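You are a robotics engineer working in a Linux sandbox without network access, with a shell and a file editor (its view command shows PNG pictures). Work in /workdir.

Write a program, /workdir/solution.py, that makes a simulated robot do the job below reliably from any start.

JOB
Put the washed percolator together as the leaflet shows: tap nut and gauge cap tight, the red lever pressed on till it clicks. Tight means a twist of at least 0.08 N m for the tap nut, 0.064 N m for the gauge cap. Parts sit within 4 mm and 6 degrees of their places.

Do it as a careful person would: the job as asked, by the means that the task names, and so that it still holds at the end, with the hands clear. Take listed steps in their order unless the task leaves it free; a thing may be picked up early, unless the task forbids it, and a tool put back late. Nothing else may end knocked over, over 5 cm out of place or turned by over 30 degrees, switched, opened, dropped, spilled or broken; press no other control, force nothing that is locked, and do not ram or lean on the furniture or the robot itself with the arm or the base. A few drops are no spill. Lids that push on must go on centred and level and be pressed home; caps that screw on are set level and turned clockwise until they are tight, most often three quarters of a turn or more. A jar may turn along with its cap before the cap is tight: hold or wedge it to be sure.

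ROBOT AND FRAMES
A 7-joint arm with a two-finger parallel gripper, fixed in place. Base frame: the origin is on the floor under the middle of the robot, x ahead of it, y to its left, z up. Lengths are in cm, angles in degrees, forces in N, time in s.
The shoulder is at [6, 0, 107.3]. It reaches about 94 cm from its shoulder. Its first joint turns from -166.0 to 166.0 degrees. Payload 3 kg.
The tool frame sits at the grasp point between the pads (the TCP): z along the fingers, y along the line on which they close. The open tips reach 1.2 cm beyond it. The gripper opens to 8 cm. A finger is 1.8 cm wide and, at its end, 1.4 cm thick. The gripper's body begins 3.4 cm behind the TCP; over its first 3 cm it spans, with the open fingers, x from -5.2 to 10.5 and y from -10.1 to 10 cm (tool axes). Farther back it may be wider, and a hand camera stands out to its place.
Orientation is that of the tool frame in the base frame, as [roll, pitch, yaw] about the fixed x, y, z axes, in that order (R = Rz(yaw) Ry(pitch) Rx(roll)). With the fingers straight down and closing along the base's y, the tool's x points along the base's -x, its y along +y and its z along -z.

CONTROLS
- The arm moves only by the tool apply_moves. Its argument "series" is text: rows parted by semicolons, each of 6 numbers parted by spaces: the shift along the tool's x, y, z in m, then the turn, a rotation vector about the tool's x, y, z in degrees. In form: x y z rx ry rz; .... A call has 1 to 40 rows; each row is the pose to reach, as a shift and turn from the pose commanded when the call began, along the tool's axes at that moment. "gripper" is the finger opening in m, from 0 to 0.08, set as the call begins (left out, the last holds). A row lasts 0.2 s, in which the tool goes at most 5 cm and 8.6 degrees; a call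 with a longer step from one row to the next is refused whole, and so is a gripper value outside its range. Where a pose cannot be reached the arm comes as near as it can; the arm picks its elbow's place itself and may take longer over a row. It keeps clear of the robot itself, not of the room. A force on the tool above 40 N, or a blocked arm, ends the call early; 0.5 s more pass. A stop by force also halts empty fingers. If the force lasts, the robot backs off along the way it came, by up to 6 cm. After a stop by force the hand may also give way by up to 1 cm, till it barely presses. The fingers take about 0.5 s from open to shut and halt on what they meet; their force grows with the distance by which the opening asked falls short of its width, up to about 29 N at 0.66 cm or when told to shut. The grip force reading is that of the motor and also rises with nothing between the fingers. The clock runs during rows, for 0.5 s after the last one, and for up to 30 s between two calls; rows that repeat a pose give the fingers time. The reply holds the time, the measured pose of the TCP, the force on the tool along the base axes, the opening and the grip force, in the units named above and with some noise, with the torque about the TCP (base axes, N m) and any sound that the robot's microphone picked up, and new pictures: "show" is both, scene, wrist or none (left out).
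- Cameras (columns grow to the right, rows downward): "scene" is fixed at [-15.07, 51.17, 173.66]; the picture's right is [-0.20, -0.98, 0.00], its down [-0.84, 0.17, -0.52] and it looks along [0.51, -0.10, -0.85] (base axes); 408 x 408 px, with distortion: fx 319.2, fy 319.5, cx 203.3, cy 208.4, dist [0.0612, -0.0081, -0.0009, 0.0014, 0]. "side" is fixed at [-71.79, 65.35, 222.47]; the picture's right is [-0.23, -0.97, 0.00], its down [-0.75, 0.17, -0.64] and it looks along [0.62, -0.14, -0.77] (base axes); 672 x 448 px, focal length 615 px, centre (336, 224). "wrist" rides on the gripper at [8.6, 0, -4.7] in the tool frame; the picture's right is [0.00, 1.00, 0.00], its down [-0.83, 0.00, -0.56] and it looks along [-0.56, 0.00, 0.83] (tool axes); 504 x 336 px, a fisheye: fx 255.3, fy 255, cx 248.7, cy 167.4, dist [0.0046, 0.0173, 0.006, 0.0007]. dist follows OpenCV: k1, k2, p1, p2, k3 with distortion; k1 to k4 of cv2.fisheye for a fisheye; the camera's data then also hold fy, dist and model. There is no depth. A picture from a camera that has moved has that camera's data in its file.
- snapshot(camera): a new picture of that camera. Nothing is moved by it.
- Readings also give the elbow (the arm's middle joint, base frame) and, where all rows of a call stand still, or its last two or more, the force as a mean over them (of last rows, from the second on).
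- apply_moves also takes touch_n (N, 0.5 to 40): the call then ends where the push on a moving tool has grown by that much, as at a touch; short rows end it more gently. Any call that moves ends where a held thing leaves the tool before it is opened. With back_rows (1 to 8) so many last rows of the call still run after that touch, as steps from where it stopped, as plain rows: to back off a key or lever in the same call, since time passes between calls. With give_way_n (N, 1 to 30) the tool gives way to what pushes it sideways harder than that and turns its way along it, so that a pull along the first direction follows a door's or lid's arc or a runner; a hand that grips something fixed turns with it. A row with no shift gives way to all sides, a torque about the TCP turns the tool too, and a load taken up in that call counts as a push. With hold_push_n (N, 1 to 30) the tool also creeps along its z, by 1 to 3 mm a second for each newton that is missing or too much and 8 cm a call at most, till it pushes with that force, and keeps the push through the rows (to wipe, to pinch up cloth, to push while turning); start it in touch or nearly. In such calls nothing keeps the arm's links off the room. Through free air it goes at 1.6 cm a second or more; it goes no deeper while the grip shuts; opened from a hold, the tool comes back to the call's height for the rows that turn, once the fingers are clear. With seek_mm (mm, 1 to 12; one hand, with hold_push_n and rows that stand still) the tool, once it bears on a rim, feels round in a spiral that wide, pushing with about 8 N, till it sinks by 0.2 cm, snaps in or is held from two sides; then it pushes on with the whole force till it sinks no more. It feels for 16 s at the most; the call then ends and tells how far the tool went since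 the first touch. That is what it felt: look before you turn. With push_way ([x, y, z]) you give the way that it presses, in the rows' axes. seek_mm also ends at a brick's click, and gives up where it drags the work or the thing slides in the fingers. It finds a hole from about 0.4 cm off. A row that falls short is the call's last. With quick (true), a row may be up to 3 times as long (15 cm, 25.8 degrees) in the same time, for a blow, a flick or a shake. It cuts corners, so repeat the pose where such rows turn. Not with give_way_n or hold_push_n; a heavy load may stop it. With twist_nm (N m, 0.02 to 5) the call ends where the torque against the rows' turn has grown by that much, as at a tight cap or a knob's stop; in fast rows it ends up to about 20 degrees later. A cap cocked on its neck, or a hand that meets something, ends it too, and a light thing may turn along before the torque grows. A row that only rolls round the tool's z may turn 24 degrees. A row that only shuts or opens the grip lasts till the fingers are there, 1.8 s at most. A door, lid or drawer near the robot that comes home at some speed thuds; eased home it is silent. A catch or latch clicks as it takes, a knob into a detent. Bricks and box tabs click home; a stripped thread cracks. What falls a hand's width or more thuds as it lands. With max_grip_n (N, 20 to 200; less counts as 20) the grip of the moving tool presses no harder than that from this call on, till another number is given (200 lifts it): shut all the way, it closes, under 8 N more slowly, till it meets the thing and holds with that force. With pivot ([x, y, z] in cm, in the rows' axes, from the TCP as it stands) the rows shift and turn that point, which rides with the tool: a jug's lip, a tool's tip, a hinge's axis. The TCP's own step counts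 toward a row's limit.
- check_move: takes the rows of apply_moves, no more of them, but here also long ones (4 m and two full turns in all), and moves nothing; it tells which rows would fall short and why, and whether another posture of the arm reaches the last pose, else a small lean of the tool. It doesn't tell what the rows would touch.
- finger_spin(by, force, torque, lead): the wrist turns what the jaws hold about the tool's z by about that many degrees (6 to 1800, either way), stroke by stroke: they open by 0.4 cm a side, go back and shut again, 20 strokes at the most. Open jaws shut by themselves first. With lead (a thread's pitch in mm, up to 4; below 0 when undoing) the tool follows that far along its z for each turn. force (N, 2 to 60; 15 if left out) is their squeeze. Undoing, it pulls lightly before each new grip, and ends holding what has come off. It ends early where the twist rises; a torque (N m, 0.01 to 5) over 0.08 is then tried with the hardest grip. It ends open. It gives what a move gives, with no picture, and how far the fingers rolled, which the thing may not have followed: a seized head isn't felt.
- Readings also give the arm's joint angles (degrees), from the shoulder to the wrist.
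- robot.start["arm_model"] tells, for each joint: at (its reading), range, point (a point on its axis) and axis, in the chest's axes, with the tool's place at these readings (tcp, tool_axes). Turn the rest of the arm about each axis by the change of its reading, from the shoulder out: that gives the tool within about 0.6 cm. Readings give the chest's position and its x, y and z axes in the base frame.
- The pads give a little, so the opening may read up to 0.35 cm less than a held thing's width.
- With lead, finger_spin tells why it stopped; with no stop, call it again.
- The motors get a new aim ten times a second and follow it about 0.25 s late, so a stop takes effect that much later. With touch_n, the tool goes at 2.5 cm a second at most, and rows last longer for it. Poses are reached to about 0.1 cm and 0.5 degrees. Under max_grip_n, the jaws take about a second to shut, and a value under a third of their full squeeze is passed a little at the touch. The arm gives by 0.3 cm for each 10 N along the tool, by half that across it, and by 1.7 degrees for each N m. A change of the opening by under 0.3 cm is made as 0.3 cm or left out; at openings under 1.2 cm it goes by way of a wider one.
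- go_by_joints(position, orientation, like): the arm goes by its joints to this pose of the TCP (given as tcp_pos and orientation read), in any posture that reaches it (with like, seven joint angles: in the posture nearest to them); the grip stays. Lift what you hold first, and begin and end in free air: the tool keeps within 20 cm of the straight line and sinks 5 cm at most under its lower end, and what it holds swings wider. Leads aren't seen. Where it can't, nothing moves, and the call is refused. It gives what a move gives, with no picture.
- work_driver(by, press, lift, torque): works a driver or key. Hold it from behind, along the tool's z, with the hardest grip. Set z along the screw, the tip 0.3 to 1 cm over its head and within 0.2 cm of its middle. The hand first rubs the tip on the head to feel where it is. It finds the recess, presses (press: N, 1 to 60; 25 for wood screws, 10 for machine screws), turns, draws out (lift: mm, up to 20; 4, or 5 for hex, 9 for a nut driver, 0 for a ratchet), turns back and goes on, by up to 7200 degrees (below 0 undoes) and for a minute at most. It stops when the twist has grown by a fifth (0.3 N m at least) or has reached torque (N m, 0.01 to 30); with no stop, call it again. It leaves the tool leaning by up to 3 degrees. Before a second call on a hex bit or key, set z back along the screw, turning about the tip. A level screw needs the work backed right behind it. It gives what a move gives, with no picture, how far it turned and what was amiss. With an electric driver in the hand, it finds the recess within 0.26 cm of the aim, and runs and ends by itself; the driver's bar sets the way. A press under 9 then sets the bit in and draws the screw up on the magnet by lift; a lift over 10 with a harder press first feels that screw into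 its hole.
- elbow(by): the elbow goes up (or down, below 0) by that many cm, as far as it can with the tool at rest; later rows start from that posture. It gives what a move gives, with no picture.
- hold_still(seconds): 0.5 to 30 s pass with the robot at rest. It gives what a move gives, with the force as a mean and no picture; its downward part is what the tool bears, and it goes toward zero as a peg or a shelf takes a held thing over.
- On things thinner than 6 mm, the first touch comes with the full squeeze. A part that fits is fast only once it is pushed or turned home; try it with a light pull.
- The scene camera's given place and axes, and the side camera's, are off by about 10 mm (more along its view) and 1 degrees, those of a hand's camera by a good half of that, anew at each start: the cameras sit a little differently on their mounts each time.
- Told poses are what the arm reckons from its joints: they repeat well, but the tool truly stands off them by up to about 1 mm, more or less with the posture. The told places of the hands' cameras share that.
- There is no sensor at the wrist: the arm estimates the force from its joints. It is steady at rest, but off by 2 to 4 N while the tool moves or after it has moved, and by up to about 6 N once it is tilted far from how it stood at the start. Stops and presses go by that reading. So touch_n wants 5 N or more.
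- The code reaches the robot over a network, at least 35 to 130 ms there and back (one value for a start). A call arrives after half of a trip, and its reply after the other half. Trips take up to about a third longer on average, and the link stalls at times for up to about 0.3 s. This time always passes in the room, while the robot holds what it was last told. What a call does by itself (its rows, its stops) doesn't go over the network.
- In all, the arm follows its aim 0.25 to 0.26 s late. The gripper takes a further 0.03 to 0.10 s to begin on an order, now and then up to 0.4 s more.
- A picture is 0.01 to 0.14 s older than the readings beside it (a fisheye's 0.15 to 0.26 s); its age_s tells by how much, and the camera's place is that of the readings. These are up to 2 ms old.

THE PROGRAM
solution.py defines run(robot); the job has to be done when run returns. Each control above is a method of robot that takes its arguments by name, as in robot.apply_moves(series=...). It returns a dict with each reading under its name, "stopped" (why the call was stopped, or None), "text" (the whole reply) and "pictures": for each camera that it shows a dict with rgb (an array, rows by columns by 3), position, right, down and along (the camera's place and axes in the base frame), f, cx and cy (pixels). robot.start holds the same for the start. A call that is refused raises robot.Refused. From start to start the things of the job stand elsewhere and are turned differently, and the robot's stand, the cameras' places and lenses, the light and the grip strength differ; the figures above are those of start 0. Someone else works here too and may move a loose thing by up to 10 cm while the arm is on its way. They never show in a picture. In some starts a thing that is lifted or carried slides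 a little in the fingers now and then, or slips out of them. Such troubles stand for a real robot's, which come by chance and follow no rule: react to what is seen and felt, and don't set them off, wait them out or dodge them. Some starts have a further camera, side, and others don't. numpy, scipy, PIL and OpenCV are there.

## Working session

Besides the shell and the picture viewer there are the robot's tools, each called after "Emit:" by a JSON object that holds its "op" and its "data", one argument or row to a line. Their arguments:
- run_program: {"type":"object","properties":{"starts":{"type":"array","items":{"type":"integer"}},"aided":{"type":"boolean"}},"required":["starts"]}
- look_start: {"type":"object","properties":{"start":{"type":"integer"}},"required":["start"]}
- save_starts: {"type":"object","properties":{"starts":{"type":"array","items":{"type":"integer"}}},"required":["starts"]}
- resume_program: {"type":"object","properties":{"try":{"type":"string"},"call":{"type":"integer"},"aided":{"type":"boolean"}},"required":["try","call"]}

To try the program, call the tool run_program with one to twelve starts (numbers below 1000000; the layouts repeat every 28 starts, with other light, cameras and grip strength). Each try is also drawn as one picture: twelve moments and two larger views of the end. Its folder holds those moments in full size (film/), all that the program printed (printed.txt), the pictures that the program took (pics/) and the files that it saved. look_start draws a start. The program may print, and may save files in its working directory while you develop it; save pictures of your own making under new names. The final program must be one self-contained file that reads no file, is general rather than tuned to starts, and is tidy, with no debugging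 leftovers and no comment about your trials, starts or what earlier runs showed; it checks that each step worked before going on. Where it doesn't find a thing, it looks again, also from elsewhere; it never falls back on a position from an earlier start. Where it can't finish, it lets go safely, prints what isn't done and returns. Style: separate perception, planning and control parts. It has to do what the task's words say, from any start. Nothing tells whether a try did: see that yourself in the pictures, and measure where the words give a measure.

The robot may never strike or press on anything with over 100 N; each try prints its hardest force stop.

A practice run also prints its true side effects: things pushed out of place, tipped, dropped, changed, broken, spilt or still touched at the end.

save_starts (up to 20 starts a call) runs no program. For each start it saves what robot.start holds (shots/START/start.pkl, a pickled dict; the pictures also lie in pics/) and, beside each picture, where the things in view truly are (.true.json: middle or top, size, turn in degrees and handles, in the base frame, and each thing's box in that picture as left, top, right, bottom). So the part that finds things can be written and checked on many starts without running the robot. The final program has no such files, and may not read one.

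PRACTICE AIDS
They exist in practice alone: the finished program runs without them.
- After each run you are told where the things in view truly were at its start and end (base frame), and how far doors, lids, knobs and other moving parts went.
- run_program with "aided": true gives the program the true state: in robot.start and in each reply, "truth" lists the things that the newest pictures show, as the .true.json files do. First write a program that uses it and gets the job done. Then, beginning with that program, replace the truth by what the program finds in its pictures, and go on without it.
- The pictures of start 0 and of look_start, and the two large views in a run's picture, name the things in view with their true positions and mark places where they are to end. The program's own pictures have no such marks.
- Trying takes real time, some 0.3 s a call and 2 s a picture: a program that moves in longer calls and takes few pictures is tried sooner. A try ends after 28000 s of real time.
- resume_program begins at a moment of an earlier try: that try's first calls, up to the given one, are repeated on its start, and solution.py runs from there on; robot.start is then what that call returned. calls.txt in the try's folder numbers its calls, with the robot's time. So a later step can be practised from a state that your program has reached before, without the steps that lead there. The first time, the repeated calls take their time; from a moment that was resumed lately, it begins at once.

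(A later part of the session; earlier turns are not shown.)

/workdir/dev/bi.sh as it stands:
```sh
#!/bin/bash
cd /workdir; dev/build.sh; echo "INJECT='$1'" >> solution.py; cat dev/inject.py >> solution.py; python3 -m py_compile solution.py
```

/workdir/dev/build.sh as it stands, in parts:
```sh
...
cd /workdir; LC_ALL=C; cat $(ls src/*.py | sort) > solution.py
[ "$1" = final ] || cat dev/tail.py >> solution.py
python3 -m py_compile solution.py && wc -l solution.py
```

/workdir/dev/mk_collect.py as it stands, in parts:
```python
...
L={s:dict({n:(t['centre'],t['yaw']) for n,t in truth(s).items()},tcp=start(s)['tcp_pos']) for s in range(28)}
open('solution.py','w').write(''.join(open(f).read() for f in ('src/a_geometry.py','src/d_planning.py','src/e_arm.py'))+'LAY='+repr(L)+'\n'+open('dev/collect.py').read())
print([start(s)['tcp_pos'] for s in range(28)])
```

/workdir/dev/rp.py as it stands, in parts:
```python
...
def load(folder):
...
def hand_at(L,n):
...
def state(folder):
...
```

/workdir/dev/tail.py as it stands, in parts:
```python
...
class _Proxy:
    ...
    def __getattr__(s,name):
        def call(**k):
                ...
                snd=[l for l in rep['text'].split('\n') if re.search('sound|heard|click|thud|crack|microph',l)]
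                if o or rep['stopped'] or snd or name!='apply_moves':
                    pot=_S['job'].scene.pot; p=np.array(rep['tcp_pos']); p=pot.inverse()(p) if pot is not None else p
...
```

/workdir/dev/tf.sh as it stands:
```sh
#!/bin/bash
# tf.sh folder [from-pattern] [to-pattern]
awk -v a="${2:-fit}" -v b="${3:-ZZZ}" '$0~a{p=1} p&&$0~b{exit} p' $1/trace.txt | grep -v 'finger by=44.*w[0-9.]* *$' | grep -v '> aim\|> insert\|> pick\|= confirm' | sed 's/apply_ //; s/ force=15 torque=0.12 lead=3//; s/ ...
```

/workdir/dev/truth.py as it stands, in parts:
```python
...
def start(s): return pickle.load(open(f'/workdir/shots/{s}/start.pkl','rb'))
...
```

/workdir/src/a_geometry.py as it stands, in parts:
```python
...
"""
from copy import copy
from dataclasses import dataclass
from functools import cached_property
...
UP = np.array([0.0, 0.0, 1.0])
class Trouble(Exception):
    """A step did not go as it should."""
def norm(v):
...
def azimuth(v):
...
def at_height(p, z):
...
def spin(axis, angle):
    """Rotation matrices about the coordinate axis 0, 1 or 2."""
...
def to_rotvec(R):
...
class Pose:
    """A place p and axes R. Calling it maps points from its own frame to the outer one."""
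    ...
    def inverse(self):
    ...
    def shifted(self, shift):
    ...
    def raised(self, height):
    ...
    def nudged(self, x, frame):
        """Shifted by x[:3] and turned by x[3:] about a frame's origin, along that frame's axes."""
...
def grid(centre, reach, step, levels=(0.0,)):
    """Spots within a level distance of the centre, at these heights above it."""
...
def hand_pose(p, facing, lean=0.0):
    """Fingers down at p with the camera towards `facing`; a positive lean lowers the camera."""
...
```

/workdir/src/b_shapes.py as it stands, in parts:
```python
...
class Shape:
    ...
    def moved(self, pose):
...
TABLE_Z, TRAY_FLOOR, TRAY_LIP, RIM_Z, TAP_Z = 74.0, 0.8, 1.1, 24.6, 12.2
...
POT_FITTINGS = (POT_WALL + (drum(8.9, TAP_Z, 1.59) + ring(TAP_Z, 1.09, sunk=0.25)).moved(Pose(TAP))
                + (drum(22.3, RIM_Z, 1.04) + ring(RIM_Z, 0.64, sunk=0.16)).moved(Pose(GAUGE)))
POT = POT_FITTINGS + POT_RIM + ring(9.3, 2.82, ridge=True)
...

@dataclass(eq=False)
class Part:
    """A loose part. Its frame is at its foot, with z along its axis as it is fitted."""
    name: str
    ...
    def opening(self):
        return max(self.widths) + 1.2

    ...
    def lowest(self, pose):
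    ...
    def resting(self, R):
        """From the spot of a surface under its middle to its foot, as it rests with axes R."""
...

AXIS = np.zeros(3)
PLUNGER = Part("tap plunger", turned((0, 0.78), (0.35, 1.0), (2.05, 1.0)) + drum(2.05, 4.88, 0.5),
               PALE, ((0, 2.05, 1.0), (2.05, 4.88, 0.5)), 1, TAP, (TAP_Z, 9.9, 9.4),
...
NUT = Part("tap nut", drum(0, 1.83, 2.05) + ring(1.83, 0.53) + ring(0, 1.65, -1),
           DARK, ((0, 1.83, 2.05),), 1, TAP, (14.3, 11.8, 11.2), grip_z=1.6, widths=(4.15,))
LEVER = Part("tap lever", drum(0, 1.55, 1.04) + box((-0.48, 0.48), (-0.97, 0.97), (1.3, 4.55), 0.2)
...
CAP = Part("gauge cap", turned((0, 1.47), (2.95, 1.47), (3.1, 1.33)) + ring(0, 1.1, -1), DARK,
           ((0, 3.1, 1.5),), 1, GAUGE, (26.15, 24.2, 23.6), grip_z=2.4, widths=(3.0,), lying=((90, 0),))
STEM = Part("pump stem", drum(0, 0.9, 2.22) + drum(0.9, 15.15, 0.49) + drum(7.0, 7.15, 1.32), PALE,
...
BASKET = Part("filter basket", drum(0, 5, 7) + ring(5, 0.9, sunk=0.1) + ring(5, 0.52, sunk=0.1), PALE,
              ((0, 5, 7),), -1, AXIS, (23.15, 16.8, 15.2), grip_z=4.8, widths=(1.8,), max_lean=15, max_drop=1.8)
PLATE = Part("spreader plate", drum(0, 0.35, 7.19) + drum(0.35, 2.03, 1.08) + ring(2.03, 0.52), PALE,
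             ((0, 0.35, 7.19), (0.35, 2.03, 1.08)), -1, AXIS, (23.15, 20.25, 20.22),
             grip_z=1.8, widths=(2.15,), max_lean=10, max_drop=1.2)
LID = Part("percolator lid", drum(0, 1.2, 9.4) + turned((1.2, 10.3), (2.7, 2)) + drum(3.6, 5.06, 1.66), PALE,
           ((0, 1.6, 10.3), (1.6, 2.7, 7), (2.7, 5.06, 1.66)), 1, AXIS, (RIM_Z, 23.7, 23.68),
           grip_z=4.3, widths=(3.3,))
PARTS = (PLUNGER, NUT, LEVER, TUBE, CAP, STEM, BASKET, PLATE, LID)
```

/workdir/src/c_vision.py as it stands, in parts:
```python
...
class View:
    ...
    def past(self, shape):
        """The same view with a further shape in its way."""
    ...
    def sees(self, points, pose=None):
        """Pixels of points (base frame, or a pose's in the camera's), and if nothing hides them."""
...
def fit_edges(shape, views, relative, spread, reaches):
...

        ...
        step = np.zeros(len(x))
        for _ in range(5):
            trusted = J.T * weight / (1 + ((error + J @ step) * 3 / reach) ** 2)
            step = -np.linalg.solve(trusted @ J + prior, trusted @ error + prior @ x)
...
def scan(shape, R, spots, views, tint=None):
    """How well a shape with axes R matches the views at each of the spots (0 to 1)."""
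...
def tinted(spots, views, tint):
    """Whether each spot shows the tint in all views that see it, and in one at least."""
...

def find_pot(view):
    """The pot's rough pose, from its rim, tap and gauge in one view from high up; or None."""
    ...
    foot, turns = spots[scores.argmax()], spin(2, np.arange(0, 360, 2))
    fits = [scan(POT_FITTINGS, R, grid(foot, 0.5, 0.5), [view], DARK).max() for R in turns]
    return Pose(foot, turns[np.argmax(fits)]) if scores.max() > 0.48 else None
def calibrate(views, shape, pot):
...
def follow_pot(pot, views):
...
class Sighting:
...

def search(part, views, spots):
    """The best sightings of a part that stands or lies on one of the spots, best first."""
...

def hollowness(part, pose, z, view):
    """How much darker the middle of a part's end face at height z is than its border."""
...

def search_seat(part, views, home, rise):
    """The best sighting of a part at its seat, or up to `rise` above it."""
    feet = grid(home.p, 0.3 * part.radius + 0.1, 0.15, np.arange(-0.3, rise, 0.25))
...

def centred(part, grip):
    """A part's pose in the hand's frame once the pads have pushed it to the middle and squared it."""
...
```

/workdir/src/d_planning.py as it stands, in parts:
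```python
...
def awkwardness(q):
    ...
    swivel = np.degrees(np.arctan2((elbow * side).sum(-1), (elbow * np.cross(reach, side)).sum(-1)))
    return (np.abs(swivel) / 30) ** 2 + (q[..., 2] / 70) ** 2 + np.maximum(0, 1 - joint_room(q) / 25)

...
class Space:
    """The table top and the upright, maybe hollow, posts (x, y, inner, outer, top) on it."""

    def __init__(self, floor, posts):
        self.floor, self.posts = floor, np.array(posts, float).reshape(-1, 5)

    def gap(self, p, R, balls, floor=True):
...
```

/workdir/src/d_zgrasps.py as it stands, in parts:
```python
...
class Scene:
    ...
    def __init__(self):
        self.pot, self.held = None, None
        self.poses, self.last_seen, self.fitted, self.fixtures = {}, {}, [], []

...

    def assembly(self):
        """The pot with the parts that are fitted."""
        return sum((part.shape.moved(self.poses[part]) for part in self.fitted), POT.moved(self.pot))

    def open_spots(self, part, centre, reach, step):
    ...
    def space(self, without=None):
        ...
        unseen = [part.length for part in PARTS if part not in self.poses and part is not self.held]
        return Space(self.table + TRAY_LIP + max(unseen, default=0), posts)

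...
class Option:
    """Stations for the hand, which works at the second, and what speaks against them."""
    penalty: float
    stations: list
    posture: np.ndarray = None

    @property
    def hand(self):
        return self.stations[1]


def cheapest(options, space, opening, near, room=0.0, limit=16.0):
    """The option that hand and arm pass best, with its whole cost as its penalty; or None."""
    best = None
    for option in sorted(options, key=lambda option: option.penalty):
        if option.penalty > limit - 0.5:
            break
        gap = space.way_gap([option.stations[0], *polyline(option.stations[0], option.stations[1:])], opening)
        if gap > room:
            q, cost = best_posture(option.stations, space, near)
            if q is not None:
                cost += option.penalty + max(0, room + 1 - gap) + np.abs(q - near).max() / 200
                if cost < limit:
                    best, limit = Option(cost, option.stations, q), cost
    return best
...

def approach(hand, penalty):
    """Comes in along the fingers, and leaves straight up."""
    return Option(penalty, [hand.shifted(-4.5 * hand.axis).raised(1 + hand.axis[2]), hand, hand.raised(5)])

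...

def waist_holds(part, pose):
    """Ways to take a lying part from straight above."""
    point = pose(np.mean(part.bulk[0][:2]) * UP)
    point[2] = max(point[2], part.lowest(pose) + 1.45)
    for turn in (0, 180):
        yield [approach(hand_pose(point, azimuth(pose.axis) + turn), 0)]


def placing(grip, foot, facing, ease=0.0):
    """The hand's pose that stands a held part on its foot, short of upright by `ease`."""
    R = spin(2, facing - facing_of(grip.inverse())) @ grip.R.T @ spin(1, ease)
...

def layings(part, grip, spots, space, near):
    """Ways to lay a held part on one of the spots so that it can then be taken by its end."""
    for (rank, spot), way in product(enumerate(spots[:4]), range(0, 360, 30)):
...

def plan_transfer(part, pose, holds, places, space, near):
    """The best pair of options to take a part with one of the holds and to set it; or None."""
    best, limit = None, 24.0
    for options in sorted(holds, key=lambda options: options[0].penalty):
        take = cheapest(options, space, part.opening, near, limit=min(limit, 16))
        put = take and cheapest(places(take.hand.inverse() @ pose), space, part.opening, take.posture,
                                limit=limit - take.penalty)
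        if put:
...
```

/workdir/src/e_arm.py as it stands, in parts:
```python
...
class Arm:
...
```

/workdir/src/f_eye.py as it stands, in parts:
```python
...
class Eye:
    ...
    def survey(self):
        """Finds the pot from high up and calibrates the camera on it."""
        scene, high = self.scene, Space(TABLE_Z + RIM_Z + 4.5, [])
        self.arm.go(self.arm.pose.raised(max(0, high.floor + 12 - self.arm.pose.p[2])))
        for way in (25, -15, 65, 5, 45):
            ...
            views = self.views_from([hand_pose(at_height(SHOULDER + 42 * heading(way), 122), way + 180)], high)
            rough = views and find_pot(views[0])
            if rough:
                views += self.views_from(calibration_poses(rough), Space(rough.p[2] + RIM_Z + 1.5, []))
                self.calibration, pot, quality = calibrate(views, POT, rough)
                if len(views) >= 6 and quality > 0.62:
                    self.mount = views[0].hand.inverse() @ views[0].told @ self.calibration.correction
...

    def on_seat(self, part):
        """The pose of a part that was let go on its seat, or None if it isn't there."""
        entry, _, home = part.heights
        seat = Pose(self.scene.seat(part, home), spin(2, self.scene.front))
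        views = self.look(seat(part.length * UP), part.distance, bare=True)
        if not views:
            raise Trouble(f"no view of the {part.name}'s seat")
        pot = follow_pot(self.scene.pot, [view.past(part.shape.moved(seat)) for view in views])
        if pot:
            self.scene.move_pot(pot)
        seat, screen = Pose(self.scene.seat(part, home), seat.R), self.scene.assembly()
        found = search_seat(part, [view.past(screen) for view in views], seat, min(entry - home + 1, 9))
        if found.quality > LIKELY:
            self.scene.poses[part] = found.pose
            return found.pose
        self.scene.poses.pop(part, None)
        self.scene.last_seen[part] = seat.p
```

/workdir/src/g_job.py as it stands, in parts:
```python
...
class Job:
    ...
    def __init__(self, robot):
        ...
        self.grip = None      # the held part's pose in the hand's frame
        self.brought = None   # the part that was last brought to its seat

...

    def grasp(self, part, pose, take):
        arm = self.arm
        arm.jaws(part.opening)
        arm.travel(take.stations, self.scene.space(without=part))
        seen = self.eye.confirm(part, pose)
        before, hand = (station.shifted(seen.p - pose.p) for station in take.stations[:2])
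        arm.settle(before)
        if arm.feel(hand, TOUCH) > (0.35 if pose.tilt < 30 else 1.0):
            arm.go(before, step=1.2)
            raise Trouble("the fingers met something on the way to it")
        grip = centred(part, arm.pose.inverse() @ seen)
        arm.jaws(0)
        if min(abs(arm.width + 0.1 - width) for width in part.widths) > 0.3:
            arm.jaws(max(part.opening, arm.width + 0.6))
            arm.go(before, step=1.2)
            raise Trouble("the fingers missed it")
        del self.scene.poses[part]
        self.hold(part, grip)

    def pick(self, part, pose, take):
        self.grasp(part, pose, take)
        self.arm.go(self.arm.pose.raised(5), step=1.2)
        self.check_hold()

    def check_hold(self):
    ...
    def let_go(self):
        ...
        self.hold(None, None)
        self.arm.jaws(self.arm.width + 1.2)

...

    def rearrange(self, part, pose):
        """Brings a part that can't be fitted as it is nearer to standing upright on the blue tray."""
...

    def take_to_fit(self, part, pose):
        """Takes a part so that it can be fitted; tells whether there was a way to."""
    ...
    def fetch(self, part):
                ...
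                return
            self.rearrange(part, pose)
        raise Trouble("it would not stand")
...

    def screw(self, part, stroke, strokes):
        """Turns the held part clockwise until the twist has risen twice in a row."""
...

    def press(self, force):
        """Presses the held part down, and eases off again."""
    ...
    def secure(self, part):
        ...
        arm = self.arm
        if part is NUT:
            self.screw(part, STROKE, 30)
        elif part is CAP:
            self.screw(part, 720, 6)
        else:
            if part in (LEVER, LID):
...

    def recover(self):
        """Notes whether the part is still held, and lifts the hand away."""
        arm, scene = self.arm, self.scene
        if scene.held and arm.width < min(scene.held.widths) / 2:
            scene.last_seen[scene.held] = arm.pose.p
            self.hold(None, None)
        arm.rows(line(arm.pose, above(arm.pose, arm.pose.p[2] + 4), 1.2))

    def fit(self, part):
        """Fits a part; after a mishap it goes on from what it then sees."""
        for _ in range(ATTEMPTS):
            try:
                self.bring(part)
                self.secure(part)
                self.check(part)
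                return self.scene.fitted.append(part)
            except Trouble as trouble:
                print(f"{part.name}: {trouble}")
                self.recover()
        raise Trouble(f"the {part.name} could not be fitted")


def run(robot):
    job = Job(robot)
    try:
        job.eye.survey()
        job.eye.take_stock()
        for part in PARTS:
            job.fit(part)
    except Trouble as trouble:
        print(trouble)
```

Emit:
{"op": "run_program", "data": {
  "starts": [6,2,9,10,11,12],
  "aided": true
}}

```text
start 6: the program ran to its end; ended at 912 s after 383 calls; force stops 0; side effects: none; picture: runs/021_start6/film.png
truly, at the start (base frame, cm): percolator middle [40.7, 37.3, 86.3], turned -43.0 degrees; tap plunger middle [2.7, 56.0, 77.2], turned -37.0 degrees; sight tube middle [48.1, 14.1, 83.1], turned -45.0 degrees; pump stem middle [68.4, 37.7, 81.6], turned -116.0 degrees; filter basket middle [62.8, 24.6, 77.3], turned -45.0 degrees; spreader plate middle [59.5, 6.2, 75.8], turned -45.0 degrees; percolator lid middle [20.4, 62.6, 77.4], turned -37.0 degrees; tap nut middle [5.9, 50.6, 75.7], turned -108.0 degrees; tap lever middle [13.3, 45.5, 75.8], turned 106.0 degrees; gauge cap middle [13.0, 36.5, 75.5], turned 138.0 degrees; blue parts tray middle [17.5, 58.8, 74.5], turned -37.0 degrees
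truly, at the end (base frame, cm): percolator middle [40.7, 37.2, 86.3], turned -43.0 degrees; tap plunger middle [31.8, 27.4, 85.8], turned -21.0 degrees; sight tube middle [44.2, 26.9, 91.9], turned -12.0 degrees; pump stem middle [43.6, 40.3, 89.6], turned -9.0 degrees; filter basket middle [43.6, 40.3, 91.7], turned -42.0 degrees; spreader plate middle [43.5, 40.2, 95.2], turned 63.0 degrees; percolator lid middle [43.5, 40.4, 100.4], turned -65.0 degrees; tap nut middle [31.8, 27.5, 86.1], turned -67.0 degrees; tap lever middle [31.8, 27.4, 89.4], turned -42.0 degrees; gauge cap middle [44.2, 26.9, 99.2], turned -13.0 degrees

start 2: the program ran to its end; ended at 1666 s after 665 calls; force stops 0; side effects: none; picture: runs/021_start2/film.png
truly, at the start (base frame, cm): percolator middle [49.6, 39.4, 86.3], turned -44.0 degrees; tap plunger middle [14.3, 51.5, 76.4], turned 42.0 degrees; sight tube middle [61.7, 14.3, 83.1], turned -41.0 degrees; pump stem middle [87.5, 19.8, 82.4], turned -68.0 degrees; filter basket middle [75.6, 25.9, 77.3], turned -41.0 degrees; spreader plate middle [73.7, 7.3, 75.8], turned -41.0 degrees; percolator lid middle [32.7, 64.6, 77.4], turned -45.0 degrees; tap nut middle [18.8, 55.9, 75.7], turned -45.0 degrees; tap lever middle [13.2, 59.7, 75.8], turned 94.0 degrees; gauge cap middle [29.3, 45.3, 76.3], turned -94.0 degrees
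truly, at the end (base frame, cm): percolator middle [50.4, 38.9, 86.3], turned -39.0 degrees; tap plunger middle [42.2, 28.7, 85.8], turned 66.0 degrees; sight tube middle [54.6, 28.9, 91.9], turned -4.0 degrees; pump stem middle [87.5, 19.8, 82.4], turned -68.0 degrees; filter basket middle [75.6, 25.9, 77.3], turned -41.0 degrees; spreader plate middle [73.7, 7.3, 75.8], turned -41.0 degrees; percolator lid middle [32.7, 64.6, 77.4], turned -45.0 degrees; tap nut middle [42.1, 28.7, 86.1], turned 46.0 degrees; tap lever middle [42.2, 28.7, 89.4], turned -35.0 degrees; gauge cap middle [54.6, 28.9, 99.2], turned -133.0 degrees; teal parts tray middle [74.7, 16.4, 75.9], turned -41.0 degrees
gauge cap: it does not get tight
gauge cap: there is no way to take it
gauge cap: there is no way to take it
gauge cap: the gauge cap was not found
gauge cap: the gauge cap was not found
gauge cap: there is no way to take it
gauge cap: the gauge cap was not found
the gauge cap could not be fitted

start 9: the program ran to its end; ended at 872 s after 376 calls; force stops 0; side effects: none; picture: runs/021_start9/film.png
truly, at the start (base frame, cm): percolator middle [70.4, 7.5, 86.3], turned -90.0 degrees; tap plunger middle [52.0, 33.9, 76.4], turned -37.0 degrees; sight tube middle [59.7, -14.5, 83.1], turned -92.0 degrees; pump stem middle [77.0, -33.7, 82.4], turned 18.0 degrees; filter basket middle [77.4, -18.0, 77.3], turned -92.0 degrees; spreader plate middle [61.8, -28.2, 75.8], turned -92.0 degrees; percolator lid middle [75.2, 39.3, 77.5], turned 83.0 degrees; tap nut middle [57.8, 41.2, 75.7], turned -90.0 degrees; tap lever middle [50.3, 25.4, 74.9], turned 176.0 degrees; gauge cap middle [59.4, 26.1, 76.3], turned 26.0 degrees; teal parts tray middle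 [69.4, -23.3, 75.9], turned -92.0 degrees
truly, at the end (base frame, cm): percolator middle [70.3, 7.5, 86.3], turned -90.0 degrees; tap plunger middle [57.2, 7.5, 85.8], turned -7.0 degrees; sight tube middle [65.1, -2.1, 91.9], turned -92.0 degrees; pump stem middle [74.6, 7.4, 89.6], turned 138.0 degrees; filter basket middle [74.7, 7.4, 91.7], turned -47.0 degrees; spreader plate middle [74.6, 7.4, 95.2], turned -32.0 degrees; percolator lid middle [74.7, 7.5, 100.4], turned 144.0 degrees; tap nut middle [57.2, 7.5, 86.1], turned -5.0 degrees; tap lever middle [57.2, 7.5, 89.4], turned -90.0 degrees; gauge cap middle [65.1, -2.1, 99.2], turned 13.0 degrees
tap lever: the fingers met something on the way to it

start 10: the program ran to its end; ended at 995 s after 422 calls; force stops 0; side effects: none; picture: runs/021_start10/film.png
truly, at the start (base frame, cm): percolator middle [51.6, 48.0, 86.3], turned -45.0 degrees; tap plunger middle [25.2, 48.0, 76.4], turned 159.0 degrees; sight tube middle [62.5, 24.2, 83.1], turned -38.0 degrees; pump stem middle [90.7, 29.1, 82.4], turned -123.0 degrees; filter basket middle [75.8, 36.5, 77.3], turned -38.0 degrees; spreader plate middle [74.9, 17.8, 75.8], turned -38.0 degrees; percolator lid middle [33.0, 72.5, 77.4], turned -44.0 degrees; tap nut middle [14.2, 67.7, 75.7], turned -3.0 degrees; tap lever middle [23.9, 61.9, 75.8], turned 174.0 degrees; gauge cap middle [28.8, 54.3, 76.3], turned -44.0 degrees
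truly, at the end (base frame, cm): percolator middle [51.6, 47.9, 86.3], turned -45.0 degrees; tap plunger middle [42.2, 38.6, 85.8], turned -155.0 degrees; sight tube middle [54.7, 37.5, 91.9], turned 7.0 degrees; pump stem middle [54.6, 51.0, 89.6], turned -138.0 degrees; filter basket middle [54.6, 51.0, 91.7], turned -38.0 degrees; spreader plate middle [54.6, 51.0, 95.2], turned 10.0 degrees; percolator lid middle [54.6, 51.1, 100.4], turned 31.0 degrees; tap nut middle [42.2, 38.6, 86.1], turned 37.0 degrees; tap lever middle [42.2, 38.6, 89.4], turned 134.0 degrees; gauge cap middle [54.6, 37.5, 99.2], turned -72.0 degrees
tap lever: a move by the joints ended early (the held thing left the tool; the commanded pose is now the measured one)
filter basket: the filter basket is no longer where it was
spreader plate: a part slipped out of the fingers

start 11: the program ran to its end; ended at 841 s after 357 calls; force stops 0; side effects: none; picture: runs/021_start11/film.png
truly, at the start (base frame, cm): percolator middle [47.4, 36.5, 86.3], turned -45.0 degrees; tap plunger middle [6.0, 57.4, 77.2], turned 83.0 degrees; sight tube middle [56.5, 12.4, 83.1], turned -45.0 degrees; pump stem middle [81.2, 43.8, 81.6], turned 53.0 degrees; filter basket middle [71.3, 22.8, 77.3], turned -45.0 degrees; spreader plate middle [67.9, 4.4, 75.8], turned -45.0 degrees; percolator lid middle [27.2, 61.2, 77.4], turned -52.0 degrees; tap nut middle [12.4, 54.2, 75.7], turned -52.0 degrees; tap lever middle [10.0, 60.7, 75.8], turned 19.0 degrees; gauge cap middle [18.1, 43.7, 76.3], turned 117.0 degrees; blue parts tray middle [23.4, 58.2, 74.5], turned -52.0 degrees
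truly, at the end (base frame, cm): percolator middle [47.4, 36.3, 86.3], turned -45.0 degrees; tap plunger middle [38.1, 27.0, 85.8], turned 97.0 degrees; sight tube middle [50.4, 25.9, 91.9], turned -30.0 degrees; pump stem middle [50.4, 39.5, 89.6], turned 38.0 degrees; filter basket middle [50.4, 39.5, 91.7], turned 0.0 degrees; spreader plate middle [50.4, 39.5, 95.2], turned 30.0 degrees; percolator lid middle [50.4, 39.5, 100.4], turned 23.0 degrees; tap nut middle [38.1, 27.0, 86.1], turned 32.0 degrees; tap lever middle [38.1, 27.0, 89.4], turned -45.0 degrees; gauge cap middle [50.5, 25.9, 99.2], turned 89.0 degrees

start 12: the program ran to its end; ended at 832 s after 354 calls; force stops 0; side effects: none; picture: runs/021_start12/film.png
truly, at the start (base frame, cm): percolator middle [48.0, 37.4, 86.3], turned -45.0 degrees; tap plunger middle [4.9, 56.9, 77.3], turned -178.0 degrees; sight tube middle [59.4, 10.6, 83.1], turned -35.0 degrees; pump stem middle [82.2, 19.9, 82.4], turned 55.0 degrees; filter basket middle [72.0, 23.6, 77.3], turned -35.0 degrees; spreader plate middle [72.1, 4.9, 75.8], turned -35.0 degrees; percolator lid middle [25.4, 64.3, 77.4], turned -36.0 degrees; tap nut middle [14.1, 51.8, 75.7], turned 53.0 degrees; tap lever middle [11.7, 56.8, 75.8], turned -98.0 degrees; gauge cap middle [23.7, 45.6, 76.3], turned -36.0 degrees
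truly, at the end (base frame, cm): percolator middle [48.0, 37.3, 86.3], turned -45.0 degrees; tap plunger middle [38.7, 28.0, 85.8], turned -162.0 degrees; sight tube middle [51.1, 26.9, 91.9], turned 55.0 degrees; pump stem middle [51.1, 40.4, 89.6], turned 175.0 degrees; filter basket middle [51.1, 40.4, 91.7], turned 26.0 degrees; spreader plate middle [51.1, 40.3, 95.2], turned 25.0 degrees; percolator lid middle [51.0, 40.5, 100.4], turned -66.0 degrees; tap nut middle [38.8, 28.0, 86.1], turned 139.0 degrees; tap lever middle [38.7, 28.0, 89.4], turned -45.0 degrees; gauge cap middle [51.1, 26.9, 99.2], turned -66.0 degrees
tap lever: a move ended early (out of reach)
tap lever: a move ended early (out of reach)
```

```bash
cd /workdir && dev/tf.sh runs/021_start2 'fit gauge' | grep -v 'g=' | head -24; echo; grep -B5 -m1 '!!' runs/021_start9/trace.txt | cut -c1-150; echo;  grep -B5 -m1 '!!' runs/021_start12/trace.txt | cut -c1-150; echo; grep -B3 -A4 -m1 'no longer' runs/021_start10/trace.txt | cut -c1-150; grep MOVED runs/021*/trace.txt | cut -c1-130
```

```text
> fit gauge cap #215
= search gauge cap 2v q0.78 [13.77 -18.72 0.80] t0.1 y134 truth [13.9 -18.7] z0.8 t0
= plan_transfer 0.3 [13.78 -18.72 3.20] t180.0 y-35 0.7 [9.55 9.55 26.60] t180.0 y-35
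#226 518s t=8 [13.77 -18.72 3.22] F [2 -0 1] w4.22 
= sight_held q0.71 [0.04 0.01 2.36] lean -0.3 side 0.0 was [0.03 0.00 2.42] lean -0.3 side 0.0 dz0.12 t1/0
= sight_held q0.80 [0.04 0.02 2.38] lean -0.3 side 0.0 was [0.04 0.01 2.36] lean -0.3 side 0.0 dz0.06 t0/0
= seat_shift [0.03 0.06 -0.00]
#236 535s t=8 [9.52 9.59 26.60] F [2 0 1] w2.93 TOUCH
> screw gauge cap #236
#237 594s finger by=720 force=15 torque=0.14 lead=3 [9.61 9.49 25.81] F [2 -0 3] w4.58 TWIST
#238 623s finger by=720 force=15 torque=0.14 lead=3 [8.59 8.09 25.80] F [2 0 -1] w0.00 the grip shut on nothing
#239 625s finger by=720 force=15 torque=0.14 lead=3 [8.59 8.09 25.80] F [2 0 -1] w0.00 the jaws are shut, and hold nothing
#240 627s finger by=720 force=15 torque=0.14 lead=3 [8.59 8.09 25.80] F [2 0 -1] w0.00 the jaws are shut, and hold nothing
#241 629s finger by=720 force=15 torque=0.14 lead=3 [8.59 8.09 25.80] F [2 0 -1] w0.00 the jaws are shut, and hold nothing
#242 631s finger by=720 force=15 torque=0.14 lead=3 [8.59 8.09 25.80] F [2 0 -1] w0.00 the jaws are shut, and hold nothing
!! screw it does not get tight
!! secure it does not get tight
> recover  #242
MOVED percolator [49.5, 39.3, 86.3] [50.5, 39.0, 86.3] #245
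MOVED tap plunger [40.4, 29.8, 85.8] [42.3, 28.7, 85.8] #245
MOVED sight tube [52.7, 28.9, 91.9] [54.7, 29.0, 91.9] #245
MOVED tap nut [40.4, 29.8, 86.1] [42.2, 28.7, 86.1] #245
MOVED tap lever [40.4, 29.8, 89.4] [42.3, 28.7, 89.4] #245
= follow_pot none

   = plan_transfer 1.0 [24.26 -19.39 1.38] t180.0 y-170 2.1 [14.21 -25.76 2.25] t180.0 y-170
   > pick tap lever #123
    #124 340s apply_ gripper=0.0328 [15.32 -31.06 27.67] F [3 -2 1] w3.25 
    = confirm [-0.01 -0.05 -0.00]
    #130 350s apply_ touch_n=8 [24.37 -19.36 2.38] F [1 -2 1] w3.23 TOUCH
    !! pick the fingers met something on the way to it

   = tray_spots 8
   = plan_transfer 3.4 [17.25 -38.70 2.54] t136.0 y-143 3.5 [16.70 -30.53 4.40] t136.8 y-165
   > pick tap lever #116
    #117 332s apply_ gripper=0.0328 [15.40 -31.66 26.83] F [0 -0 -1] w3.30 
    #119 337s go_by_ [19.69 -36.80 26.84] F [2 2 1] w3.30 
    !! pick a move ended early (out of reach)

  > pick filter basket #316
   #317 793s apply_ gripper=0.03 [-4.61 25.31 15.35] F [-0 1 0] w3.01 
   MOVED filter basket [75.8, 36.5, 77.3] [77.8, 34.3, 77.3] #319
   !! confirm the filter basket is no longer where it was
   !! pick the filter basket is no longer where it was
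  !! bring the filter basket is no longer where it was
 > recover  #319
  = search filter basket 2v q0.22 [-6.03 25.37 0.09] t0.5 y135 truth [-4.6 28.2] z0.8 t0
runs/021_start10/trace.txt:   MOVED filter basket [75.8, 36.5, 77.3] [77.8, 34.3, 77.3] #319
runs/021_start2/trace.txt:  MOVED percolator [49.5, 39.3, 86.3] [50.5, 39.0, 86.3] #245
runs/021_start2/trace.txt:  MOVED tap plunger [40.4, 29.8, 85.8] [42.3, 28.7, 85.8] #245
runs/021_start2/trace.txt:  MOVED sight tube [52.7, 28.9, 91.9] [54.7, 29.0, 91.9] #245
runs/021_start2/trace.txt:  MOVED tap nut [40.4, 29.8, 86.1] [42.2, 28.7, 86.1] #245
runs/021_start2/trace.txt:  MOVED tap lever [40.4, 29.8, 89.4] [42.3, 28.7, 89.4] #245
```

```bash
cd /workdir && dev/tf.sh runs/021_start9 'fit tap lever' 'fit sight' | head -20 | tail -14; dev/tf.sh runs/021_start12 'fit tap lever' 'fit sight' | grep 'plan_t\|!!\|go_by'; cat > dev/l7.py <<'E'
exec(open('/workdir/dev/rp.py').read())
f=sys.argv[1]; L=load(f); pot=state(f)[1]
for n in range(int(sys.argv[2]),int(sys.argv[3])):
    r=L[n][2]
    if 'tcp_pos' in r:
        h=hand_at(L,n)[0]; print(n,L[n][0][:6],h.p.round(1),pot.inverse()(h.p).round(2),'t%.0f'%h.tilt,np.round(r['joint angles']),np.round(r['contact_force']),np.round(r['ft_torque'],2),r['grip_width'],(r['stopped'] or '')[:30])
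E
python3 dev/l7.py runs/021_start12 118 123; python3 dev/l7.py runs/021_start2 236 239
```

```text
#124 340s g=0.0328 [15.32 -31.06 27.67] F [3 -2 1] w3.25 
#130 350s t=8 [24.37 -19.36 2.38] F [1 -2 1] w3.23 TOUCH
!! pick the fingers met something on the way to it
!! rearrange the fingers met something on the way to it
!! bring the fingers met something on the way to it
> recover  #131
= search tap lever 2v q0.78 [24.22 -20.13 1.41] t101.7 y87 truth [24.3 -17.9] z-0.5 t100
= plan_transfer none
> rearrange tap lever #136
= tray_spots 8
= plan_transfer 1.0 [24.27 -19.38 1.37] t180.0 y-170 2.1 [14.21 -25.76 2.25] t180.0 y-170
#141 368s g=0.0328 [15.48 -31.04 27.69] F [2 -2 1] w3.25 
#147 378s t=8 [24.25 -19.36 2.37] F [2 -2 2] w3.25 TOUCH
#148 379s g=0 [24.26 -19.36 2.37] F [2 -2 1] w2.00 
= plan_transfer none
= plan_transfer 3.4 [17.25 -38.70 2.54] t136.0 y-143 3.5 [16.70 -30.53 4.40] t136.8 y-165
#119 337s go_by_ [19.69 -36.80 26.84] F [2 2 1] w3.30 
!! pick a move ended early (out of reach)
!! rearrange a move ended early (out of reach)
!! bring a move ended early (out of reach)
#123 347s go_by_ [16.60 -38.97 13.05] F [-0 0 -1] w3.30 
= plan_transfer none
= plan_transfer 3.6 [17.26 -38.68 2.50] t136.0 y-143 3.4 [16.69 -30.53 4.40] t137.1 y-165
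#134 367s go_by_ [19.74 -36.78 26.79] F [4 1 0] w3.30 
!! pick a move ended early (out of reach)
!! rearrange a move ended early (out of reach)
!! bring a move ended early (out of reach)
#138 376s go_by_ [16.57 -39.01 13.40] F [1 -0 -1] w3.30 
= plan_transfer none
= plan_transfer 3.6 [17.25 -38.69 2.54] t136.0 y-143 3.4 [16.68 -30.54 4.40] t137.2 y-165
#149 398s go_by_ [19.73 -36.81 29.73] F [2 1 1] w3.30 
= plan_transfer 0.5 [16.44 -30.66 4.42] t180.0 y-174 0.6 [17.47 0.00 17.05] t180.0 y-174
118 apply_ [ 17.8  51.9 100.8] [ 15.41 -31.6   26.84] t165 [ 53.   9.  22. 116.   6.  68.  34.] [ 0. -0. -1.] [-0.06  0.25 -0.05] 3.3 
119 go_by_ [ 11.2  52.5 100.8] [ 19.7  -36.74  26.85] t136 [150.   4. -60. 127. 155.  -8.  32.] [2. 2. 1.] [-0.26  0.56  0.13] 3.3 
120 apply_ [11.  52.5 82.9] [ 19.86 -36.85   9.01] t136 [129.  28. -39. 132. 163.  18.  36.] [4. 1. 1.] [-0.39  0.52  0.11] 3.3 
121 apply_ [11.  52.4 86.9] [ 19.88 -36.8   13.01] t136 [130.  21. -41. 132. 162.  12.  34.] [4. 1. 1.] [ 0.03  0.51 -0.03] 3.3 
122 apply_ [11.  52.4 86.9] [ 19.88 -36.82  13.  ] t136 [130.  21. -41. 132. 162.  12.  34.] [4. 1. 1.] [ 0.02  0.51 -0.03] 3.3 
236 apply_ [ 52.8  28.9 100.6] [ 9.71  9.54 26.6 ] t180 [ 73.   6. -42. 123.   5.  53. 102.] [2. 0. 1.] [-0.12  0.3   0.17] 2.93 stopped in row 13: the force o
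237 finger [52.6 28.9 99.8] [ 9.8   9.44 25.81] t179 [ 73.   7. -42. 123.   6.  52.  42.] [ 2. -0.  3.] [0.14 0.31 0.17] 4.58 the twist at the wrist rose to
238 finger [52.3 30.6 99.8] [ 8.77  8.04 25.8 ] t179 [ 71.   8. -38. 122.   7.  52.  46.] [ 2.  0. -1.] [-0.04  0.25  0.03] 0.0 the grip shut on nothing
```

```bash
cd /workdir && python3 - <<'E'
def sub(f,a,b):
    s=open(f).read(); assert a in s,(f,a); open(f,'w').write(s.replace(a,b,1))
def between(f,a,b,new):
    s=open(f).read(); i=s.index(a); j=s.index(b,i) if b else len(s); open(f,'w').write(s[:i]+new+s[j:])
# ---- shapes
sub('src/b_shapes.py','grip_z=2.4, widths=(3.0,)','grip_z=2.6, widths=(3.0,)')
sub('src/b_shapes.py','AXIS = np.zeros(3)\n','AXIS, ASKEW = np.zeros(3), ((6, 0), (13, 0), (22, 0))\n')
sub('src/b_shapes.py','max_lean=15, max_drop=1.8)','max_lean=15, max_drop=1.8,\n              lying=ASKEW)')
sub('src/b_shapes.py','max_lean=10, max_drop=1.2)','max_lean=10, max_drop=1.2, lying=ASKEW)')
sub('src/b_shapes.py','grip_z=4.3, widths=(3.3,))','grip_z=4.3, widths=(3.3,), lying=ASKEW)')
sub('src/b_shapes.py','grip_z=1.6, widths=(4.15,))','grip_z=1.6, widths=(4.15,),\n           lying=((90, 0),))')
# ---- vision
between('src/c_vision.py','def search(part','def hollowness','''def peaks(part, R, feet, views, count):
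    """The best few guesses, well apart, of where among the feet a part with axes R is."""
    scores = scan(part.shape, R, feet, views, part.tint) if len(feet) else np.zeros(0)
    for _ in range(count if len(feet) else 0):
        best = scores.argmax()
        yield Sighting(Pose(feet[best], R), scores[best])
        scores[norm(feet - feet[best]) < 0.8] = 0


def closer(part, guesses, views, least=0.5):
    """Fits the best of the guesses, and the best fit again from round about if it is tilted."""
    found = best_first(sight(part, guess.pose, views, least) for guess in best_first(guesses)[:10])
    if found and found[0].pose.tilt > 4:
        best = found[0].pose
        for turn in (8 if best.tilt > 45 else 3) * np.concatenate([np.eye(3), -np.eye(3)]):
            found.append(sight(part, best.nudged([0, 0, 0, *turn], Pose(best(part.middle), best.R)), views, least))
    return best_first(found)


def tilted(rests, step):
    """Axes for each (tilt, roll), turned all round the upright."""
    return [spin(2, yaw) @ spin(1, tilt) @ spin(2, roll) for tilt, roll in rests for yaw in np.arange(0, 360, step)]


def search(part, views, spots):
    """The best sightings of a part that stands or lies on one of the spots, best first."""
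    standing = [spin(2, yaw) for yaw in ((0,) if part.round else range(0, 180, 30))]
    found = []
    for turns in (standing, tilted(part.lying, min(20, 90 / part.length))) if views else ():
        core = part.resting(turns[0]) + turns[0] @ part.middle
        likely = spots[tinted(spots + core, views, part.tint)] if part.radius < 3 else spots
        guesses = [guess for R in turns
                   for guess in peaks(part, R, likely + part.resting(R), views, 4 if len(turns) == 1 else 1)]
        found = best_first(found + closer(part, guesses, views))
        if part.radius > 3 and found[0].quality > 0.7:
            break
    return found


def search_seat(part, views, home, rise):
    """The best sighting of a part on its seat or held up above it; a wide one may sit askew."""
    feet = grid(home.p, 0.3 * part.radius + 0.1, 0.15, np.arange(-0.3, rise, 0.25))
    found = closer(part, [Sighting(home, 1), *peaks(part, home.R, feet, views, 4)], views, 0.1)[0]
    if found.quality < 0.6 and not part.site.any():
        feet = grid(home.p, 6, 0.4, np.arange(0, rise + 1.5, 0.4))
        guesses = [guess for R in [home.R, *tilted(ASKEW, 30)] for guess in peaks(part, R, feet, views, 1)]
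        found = best_first([found, *closer(part, guesses, views, 0.3)])[0]
    return found


''')
between('src/c_vision.py','def search_seat(part, views, home, rise):\n    """The best sighting of a part at its seat','def centred','')
sub('src/c_vision.py','def find_pot(view):','def find_pot(view, fittings):')
sub('src/c_vision.py','scan(POT_FITTINGS, R,','scan(fittings, R,')
# ---- planning
sub('src/d_planning.py','+ np.maximum(0, 1 - joint_room(q) / 25)','+ 5 * np.maximum(0, 1 - joint_room(q) / 28) ** 2')
sub('src/d_planning.py','''    """The table top and the upright, maybe hollow, posts (x, y, inner, outer, top) on it."""

    def __init__(self, floor, posts):
        self.floor, self.posts = floor, np.array(posts, float).reshape(-1, 5)
''','''    """The table top, the upright, maybe hollow, posts (x, y, inner, outer, top) on it,
    and the poses at which the hand has had no luck."""

    def __init__(self, floor, posts=(), unlucky=()):
        self.floor, self.posts, self.unlucky = floor, np.array(posts, float).reshape(-1, 5), unlucky

    def failures_at(self, hand):
        return sum(norm(x.p - hand.p) < 1.5 and norm(to_rotvec(x.R.T @ hand.R)) < 20 for x in self.unlucky)
''')
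sub('src/d_zgrasps.py','self.fitted, self.fixtures = {}, {}, [], []','self.fitted, self.fixtures, self.unlucky = {}, {}, [], [], []')
sub('src/d_zgrasps.py','default=0), posts)','default=0), posts, self.unlucky)')
sub('src/d_zgrasps.py','''np.abs(q - near).max() / 200
''','''np.abs(q - near).max() / 200
                cost += 2 * max(map(space.failures_at, option.stations))
''')
sub('src/d_zgrasps.py','''    def assembly(self):
        """The pot with the parts that are fitted."""
        return sum((part.shape.moved(self.poses[part]) for part in self.fitted), POT.moved(self.pot))
''','''    def with_parts(self, shape):
        """A shape in the pot's frame together with the parts that are fitted."""
        return sum((part.shape.moved(self.pot.inverse() @ self.poses[part]) for part in self.fitted), shape)

    def assembly(self):
        return self.with_parts(POT).moved(self.pot)
''')
sub('src/d_zgrasps.py','''    penalty: float
    stations: list
    posture: np.ndarray = None
''','''    penalty: float
    stations: list
    span: float = 0    # the part's width between the fingers, where it isn't the usual one
    posture: np.ndarray = None

    def opening(self, usual):
        return self.span + PLAY if self.span else usual
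''')
sub('src/d_zgrasps.py','''option.stations[1:])], opening)''','''option.stations[1:])],
                            option.opening(opening))''')
sub('src/d_zgrasps.py','Option(cost, option.stations, q), cost','Option(cost, option.stations, option.span, q), cost')
sub('src/d_zgrasps.py','def approach(hand, penalty):','def approach(hand, penalty, span=0):')
sub('src/d_zgrasps.py','hand, hand.raised(5)])','hand, hand.raised(5)], span)')
sub('src/b_shapes.py','max(self.widths) + 1.2','max(self.widths) + PLAY')
sub('src/b_shapes.py','\n\n@dataclass(eq=False)','PLAY = 1.2    # by which the fingers open wider than a part\n\n\n@dataclass(eq=False)')
between('src/d_zgrasps.py','def waist_holds','def placing','''def waist_holds(part, pose):
    """Ways to take a lying part from above: across its thickest piece or, if short, by its ends."""
    for span, lean, turn in product((0, part.length) if part.length < 6 else (0,), (0, -20, -35, -48), (0, 180)):
        point = pose(part.middle if span or part.length > 6 else np.mean(part.bulk[0][:2]) * UP)
        point[2] = max(point[2], part.lowest(pose) + 1.45 - lean / 200)
        facing = azimuth(pose.axis) + turn + 90 * bool(span)
        yield [approach(hand_pose(point, facing, lean), abs(lean) / 10 + 3 * bool(span), span)]


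''')
between('src/d_zgrasps.py','def layings','def plan_transfer','''def layings(part, pose, grip, spots, space, near):
    """Ways to lay a part that was taken at a pose on one of the spots, ready to be taken by its end."""
    for (rank, spot), way in product(enumerate(spots[:4]), range(0, 360, 30)):
        R = spin(2, way) @ spin(1, part.lying[0][0])
        rest = Pose(spot + part.resting(R), R)
        after = cheapest(sum(end_holds(part, rest), []), space, part.opening, near, limit=8)
        if after:
            R = spin(2, way - azimuth(pose.axis)) @ pose.R
            hand = Pose(spot + part.resting(R), R) @ grip.inverse()
            yield Option(rank / 8 + after.penalty, [hand.raised(4), hand, hand.raised(4)])


''')
sub('src/d_zgrasps.py','''space, near):
    """The best pair''','''space, near, limit=24.0):
    """The best pair''')
sub('src/d_zgrasps.py','''    best, limit = None, 24.0
''','''    best = None
''')
sub('src/d_zgrasps.py','''pose), space, part.opening, take.posture,
                                limit=limit''','''pose), space, take.opening(part.opening),
                                take.posture, limit=limit''')
# ---- eye
sub('src/f_eye.py','Space(TABLE_Z + RIM_Z + 4.5, [])','Space(TABLE_Z + RIM_Z + 4.5)')
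sub('src/f_eye.py','RIM_Z + 1.5, []))','RIM_Z + 2.5))')
sub('src/f_eye.py','find_pot(views[0])','find_pot(views[0], scene.with_parts(POT_FITTINGS))')
sub('src/f_eye.py','calibrate(views, POT, rough)','calibrate(views, scene.with_parts(POT), rough)')
sub('src/f_eye.py','quality > 0.62','quality > SURE + 0.05 * (not scene.pot)')
sub('src/f_eye.py','self.arm.go(self.arm.pose.raised(max(0, high.floor + 12 - self.arm.pose.p[2])))','self.arm.rows(line(self.arm.pose, above(self.arm.pose, max(high.floor + 12, self.arm.pose.p[2]))))')
between('src/f_eye.py','    def on_seat',None,'''    def on_seat(self, part):
        """The pose of a part that was let go on its seat, or None if it isn't there."""
        scene, (entry, _, home) = self.scene, part.heights
        for again in (False, True):
            seat = Pose(scene.seat(part, home), scene.pot.R)
            views = self.look(seat(part.length * UP), part.distance, bare=True)
            if not views:
                raise Trouble("there is no view of its seat")
            pot = follow_pot(scene.pot, [view.past(part.shape.moved(seat)) for view in views])
            scene.move_pot(pot or scene.pot)
            seat, screen = Pose(scene.seat(part, home), seat.R), scene.assembly()
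            found = search_seat(part, [view.past(screen) for view in views], seat, min(entry - home + 1, 9))
            if found.quality > LIKELY:
                scene.poses[part] = found.pose
                return found.pose
            if pot or again:
                break
            self.survey()
        scene.poses.pop(part, None)
        scene.last_seen.setdefault(part, seat.p)
        return None


''')
# ---- job
sub('src/g_job.py','''        self.brought = None ''','''        self.source = None    # the way to set it back where it was taken
        self.brought = None ''')
between('src/g_job.py','    def grasp','    def pick','''    def grasp(self, part, pose, take):
        arm, opening = self.arm, take.opening(part.opening)
        space = self.scene.space(without=part)
        self.scene.unlucky.append(take.hand)
        arm.jaws(opening)
        arm.travel(take.stations, space)
        seen = self.eye.confirm(part, pose)
        before, hand = (station.shifted(seen.p - pose.p) for station in take.stations[:2])
        arm.settle(before)
        if arm.feel(hand, TOUCH) > (0.35 if pose.tilt < 30 else 1.2):
            arm.go(before, step=1.2)
            raise Trouble("the fingers met something on the way to it")
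        grip = arm.pose.inverse() @ seen
        arm.jaws(0)
        if min(abs(arm.width + 0.1 - width) for width in (*part.widths, opening - PLAY)) > 0.3:
            arm.jaws(opening)
            arm.go(before, step=1.2)
            raise Trouble("the fingers missed it")
        self.scene.unlucky.pop()
        del self.scene.poses[part]
        self.source = Option(0, [arm.pose.raised(5), arm.pose, before])
        self.hold(part, grip if take.span else centred(grip))

''')
sub('src/c_vision.py','def centred(part, grip):','def centred(grip):')
sub('src/g_job.py','self.arm.jaws(self.arm.width + 1.2)','self.arm.jaws(self.arm.width + PLAY)')
between('src/g_job.py','    def rearrange','    def take_to_fit','''    def rearrange(self, part, pose, choosy):
        """Brings a part that can't be fitted as it is nearer to standing upright on the blue tray."""
        scene = self.scene
        views, centre, _ = self.eye.overview(LEFT)
        spots = tray_spots(views, at_height(centre, scene.table + TRAY_FLOOR), min(3.0, part.radius + 2))
        space, near = scene.space(without=part), self.arm.q

        def plan(holds, limit, lay=False):
            return plan_transfer(part, pose, holds, lambda grip: layings(part, pose, grip, spots, space, near)
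                                 if lay else standings(part, grip, spots), space, near, limit)

        if pose.tilt < 30:
            found = plan(standing_holds(part, pose, 45, False), 24)
        else:
            flat = abs(part.lowest(pose) - scene.table - TRAY_FLOOR) < 0.3 and pose.tilt > 84
            found = (flat and plan(end_holds(part, pose), 5.5 if choosy else 24)
                     or plan(waist_holds(part, pose), 24, lay=True) or plan(end_holds(part, pose), 24))
        if not found:
            raise Trouble("there is no way to take it")
        self.pick(part, pose, found[0])
        self.set_down(found[1])

''')
sub('src/g_job.py','''        for _ in range(5):
            pose = self.eye.locate(part)''','''        for count in range(5):
            pose = self.eye.locate(part)''')
sub('src/g_job.py','self.rearrange(part, pose)','self.rearrange(part, pose, choosy=count == 0)')
between('src/g_job.py','    def screw','    def press','''    def screw(self, part, stroke):
        """Turns the held part clockwise until the twist has risen twice in a row."""
        arm, tight = self.arm, 0
        if "changed" not in arm.stopped:
            arm.feel(arm.pose.raised(-0.8), TOUCH, slow=1)
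        start, self.scene.poses[part] = arm.pose, arm.pose @ self.grip
        thread = np.clip((start @ self.grip).p[2] - self.scene.seat(part, part.heights[2])[2], 0, 0.6)
        self.hold(None, None)
        for turned_by in np.arange(stroke, 1300, stroke):
            arm.note(self.robot.finger_spin(by=stroke, force=22, torque=TIGHT_TWIST, lead=PITCH))
            if arm.width < part.widths[0]:
                raise Trouble("the fingers lost it")
            tight = tight + 1 if "twist" in arm.stopped else 0
            arm.go(start.raised(-min(thread, turned_by / 360 * PITCH / 10)))
            if tight == 2:
                return
        raise Trouble("it does not get tight")

''')
sub('src/g_job.py','''        if part is NUT:
            self.screw(part, STROKE, 30)
        elif part is CAP:
            self.screw(part, 720, 6)
''','''        if part in (NUT, CAP):
            self.screw(part, STROKE if part is NUT else 120)
''')
between('src/g_job.py','    def recover',None,'''    def recover(self):
        """Notes whether the part is still held, and lifts the hand away."""
        arm, scene = self.arm, self.scene
        if scene.held and arm.width < min(scene.held.widths) / 2:
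            scene.last_seen[scene.held] = arm.pose.p
            self.hold(None, None)
        arm.rows(line(arm.pose, above(arm.pose, arm.pose.p[2] + 4), 1.2))

    def fit(self, part):
        """Fits a part; after a mishap it goes on from what it then sees."""
        stuck = 0
        for _ in range(ATTEMPTS):
            try:
                if stuck > 1:
                    self.set_down(self.source)
                    self.brought = None
                    self.eye.survey()
                self.bring(part)
                self.secure(part)
                self.check(part)
                return self.scene.fitted.append(part)
            except Trouble as trouble:
                print(f"{part.name}: {trouble}")
                self.recover()
                stuck = stuck + 1 if self.scene.held else 0
        raise Trouble(f"the {part.name} could not be fitted")

    def assemble(self):
        self.eye.survey()
        self.eye.take_stock()
        for part in PARTS:
            self.fit(part)

    def give_up(self):
        """Sets down what is held, where it was taken or else right below, and lifts the hand."""
        arm = self.arm
        with suppress(Trouble):
            if self.scene.held:
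                self.set_down(self.source)
        with suppress(Trouble):
            if self.scene.held:
                arm.feel(Pose(at_height(arm.pose.p, self.scene.table), arm.pose.R), TOUCH)
                self.let_go()
            self.recover()


def run(robot):
    job = Job(robot)
    try:
        job.assemble()
        print("The percolator is put together.")
    except Trouble as trouble:
        job.give_up()
        print(f"Stopped: {trouble}. Not done:", ", ".join(p.name for p in PARTS if p not in job.scene.fitted))
''')
sub('src/a_geometry.py','from copy import copy\n','from contextlib import suppress\nfrom copy import copy\n')
sub('dev/tail.py',"                if o or rep","                if name=='finger_spin' and rep['stopped']: snd=[l for l in rep['text'].split('\\n') if 'roll' in l][:1]+snd\n                if o or rep")
E
sed -i 's/force=15 torque=0.12 lead=3/force=.* lead=3/; s/finger by=44/finger by=/' dev/tf.sh; dev/bi.sh "tap plunger tap nut tap lever sight tube gauge cap pump stem filter basket spreader plate percolator lid"; cat dev/q1.py | sed -n 1,3p; sed -i 's/^exec(open(.\/workdir\/dev\/v0.py.).read())/&/' dev/q1.py; timeout 500 python3 dev/q1.py 16 19 0 27 2>&1 | tail -5
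```

```text
1791 solution.py
exec(open('/workdir/dev/v0.py').read())
near=np.array([16,-20,0,130,0,60,15.])
for s in map(int,sys.argv[1:]):
16 plu 0/2 | nut 0/2 | lev 0/0 | tub 0/1 | cap 0/1 | *ste 10/0 L37 | bas 4/2 L-15 d0.6 | pla 0/1 | lid 0/0 8s
19 plu 0/1 | nut 0/2 | lev 0/0 | tub 0/1 | cap 0/0 | *ste 6/1 L45 | bas 5/2 L10 d0.6 | pla 0/1 | lid 0/0 6s
0 plu 0/1 | nut 0/2 | lev 1/1 | tub 0/1 | cap 0/0 | ste 6/2 L-30 d0.6 | bas 3/2 L-15 d0.6 | pla 0/1 | lid 0/0 7s
27 plu 0/1 | nut 0/2 | lev 0/2 | tub 0/1 | cap 0/0 | ste 7/1 L-22 | bas 3/2 L-15 d0.6 | pla 0/1 | lid 0/0 9s
```

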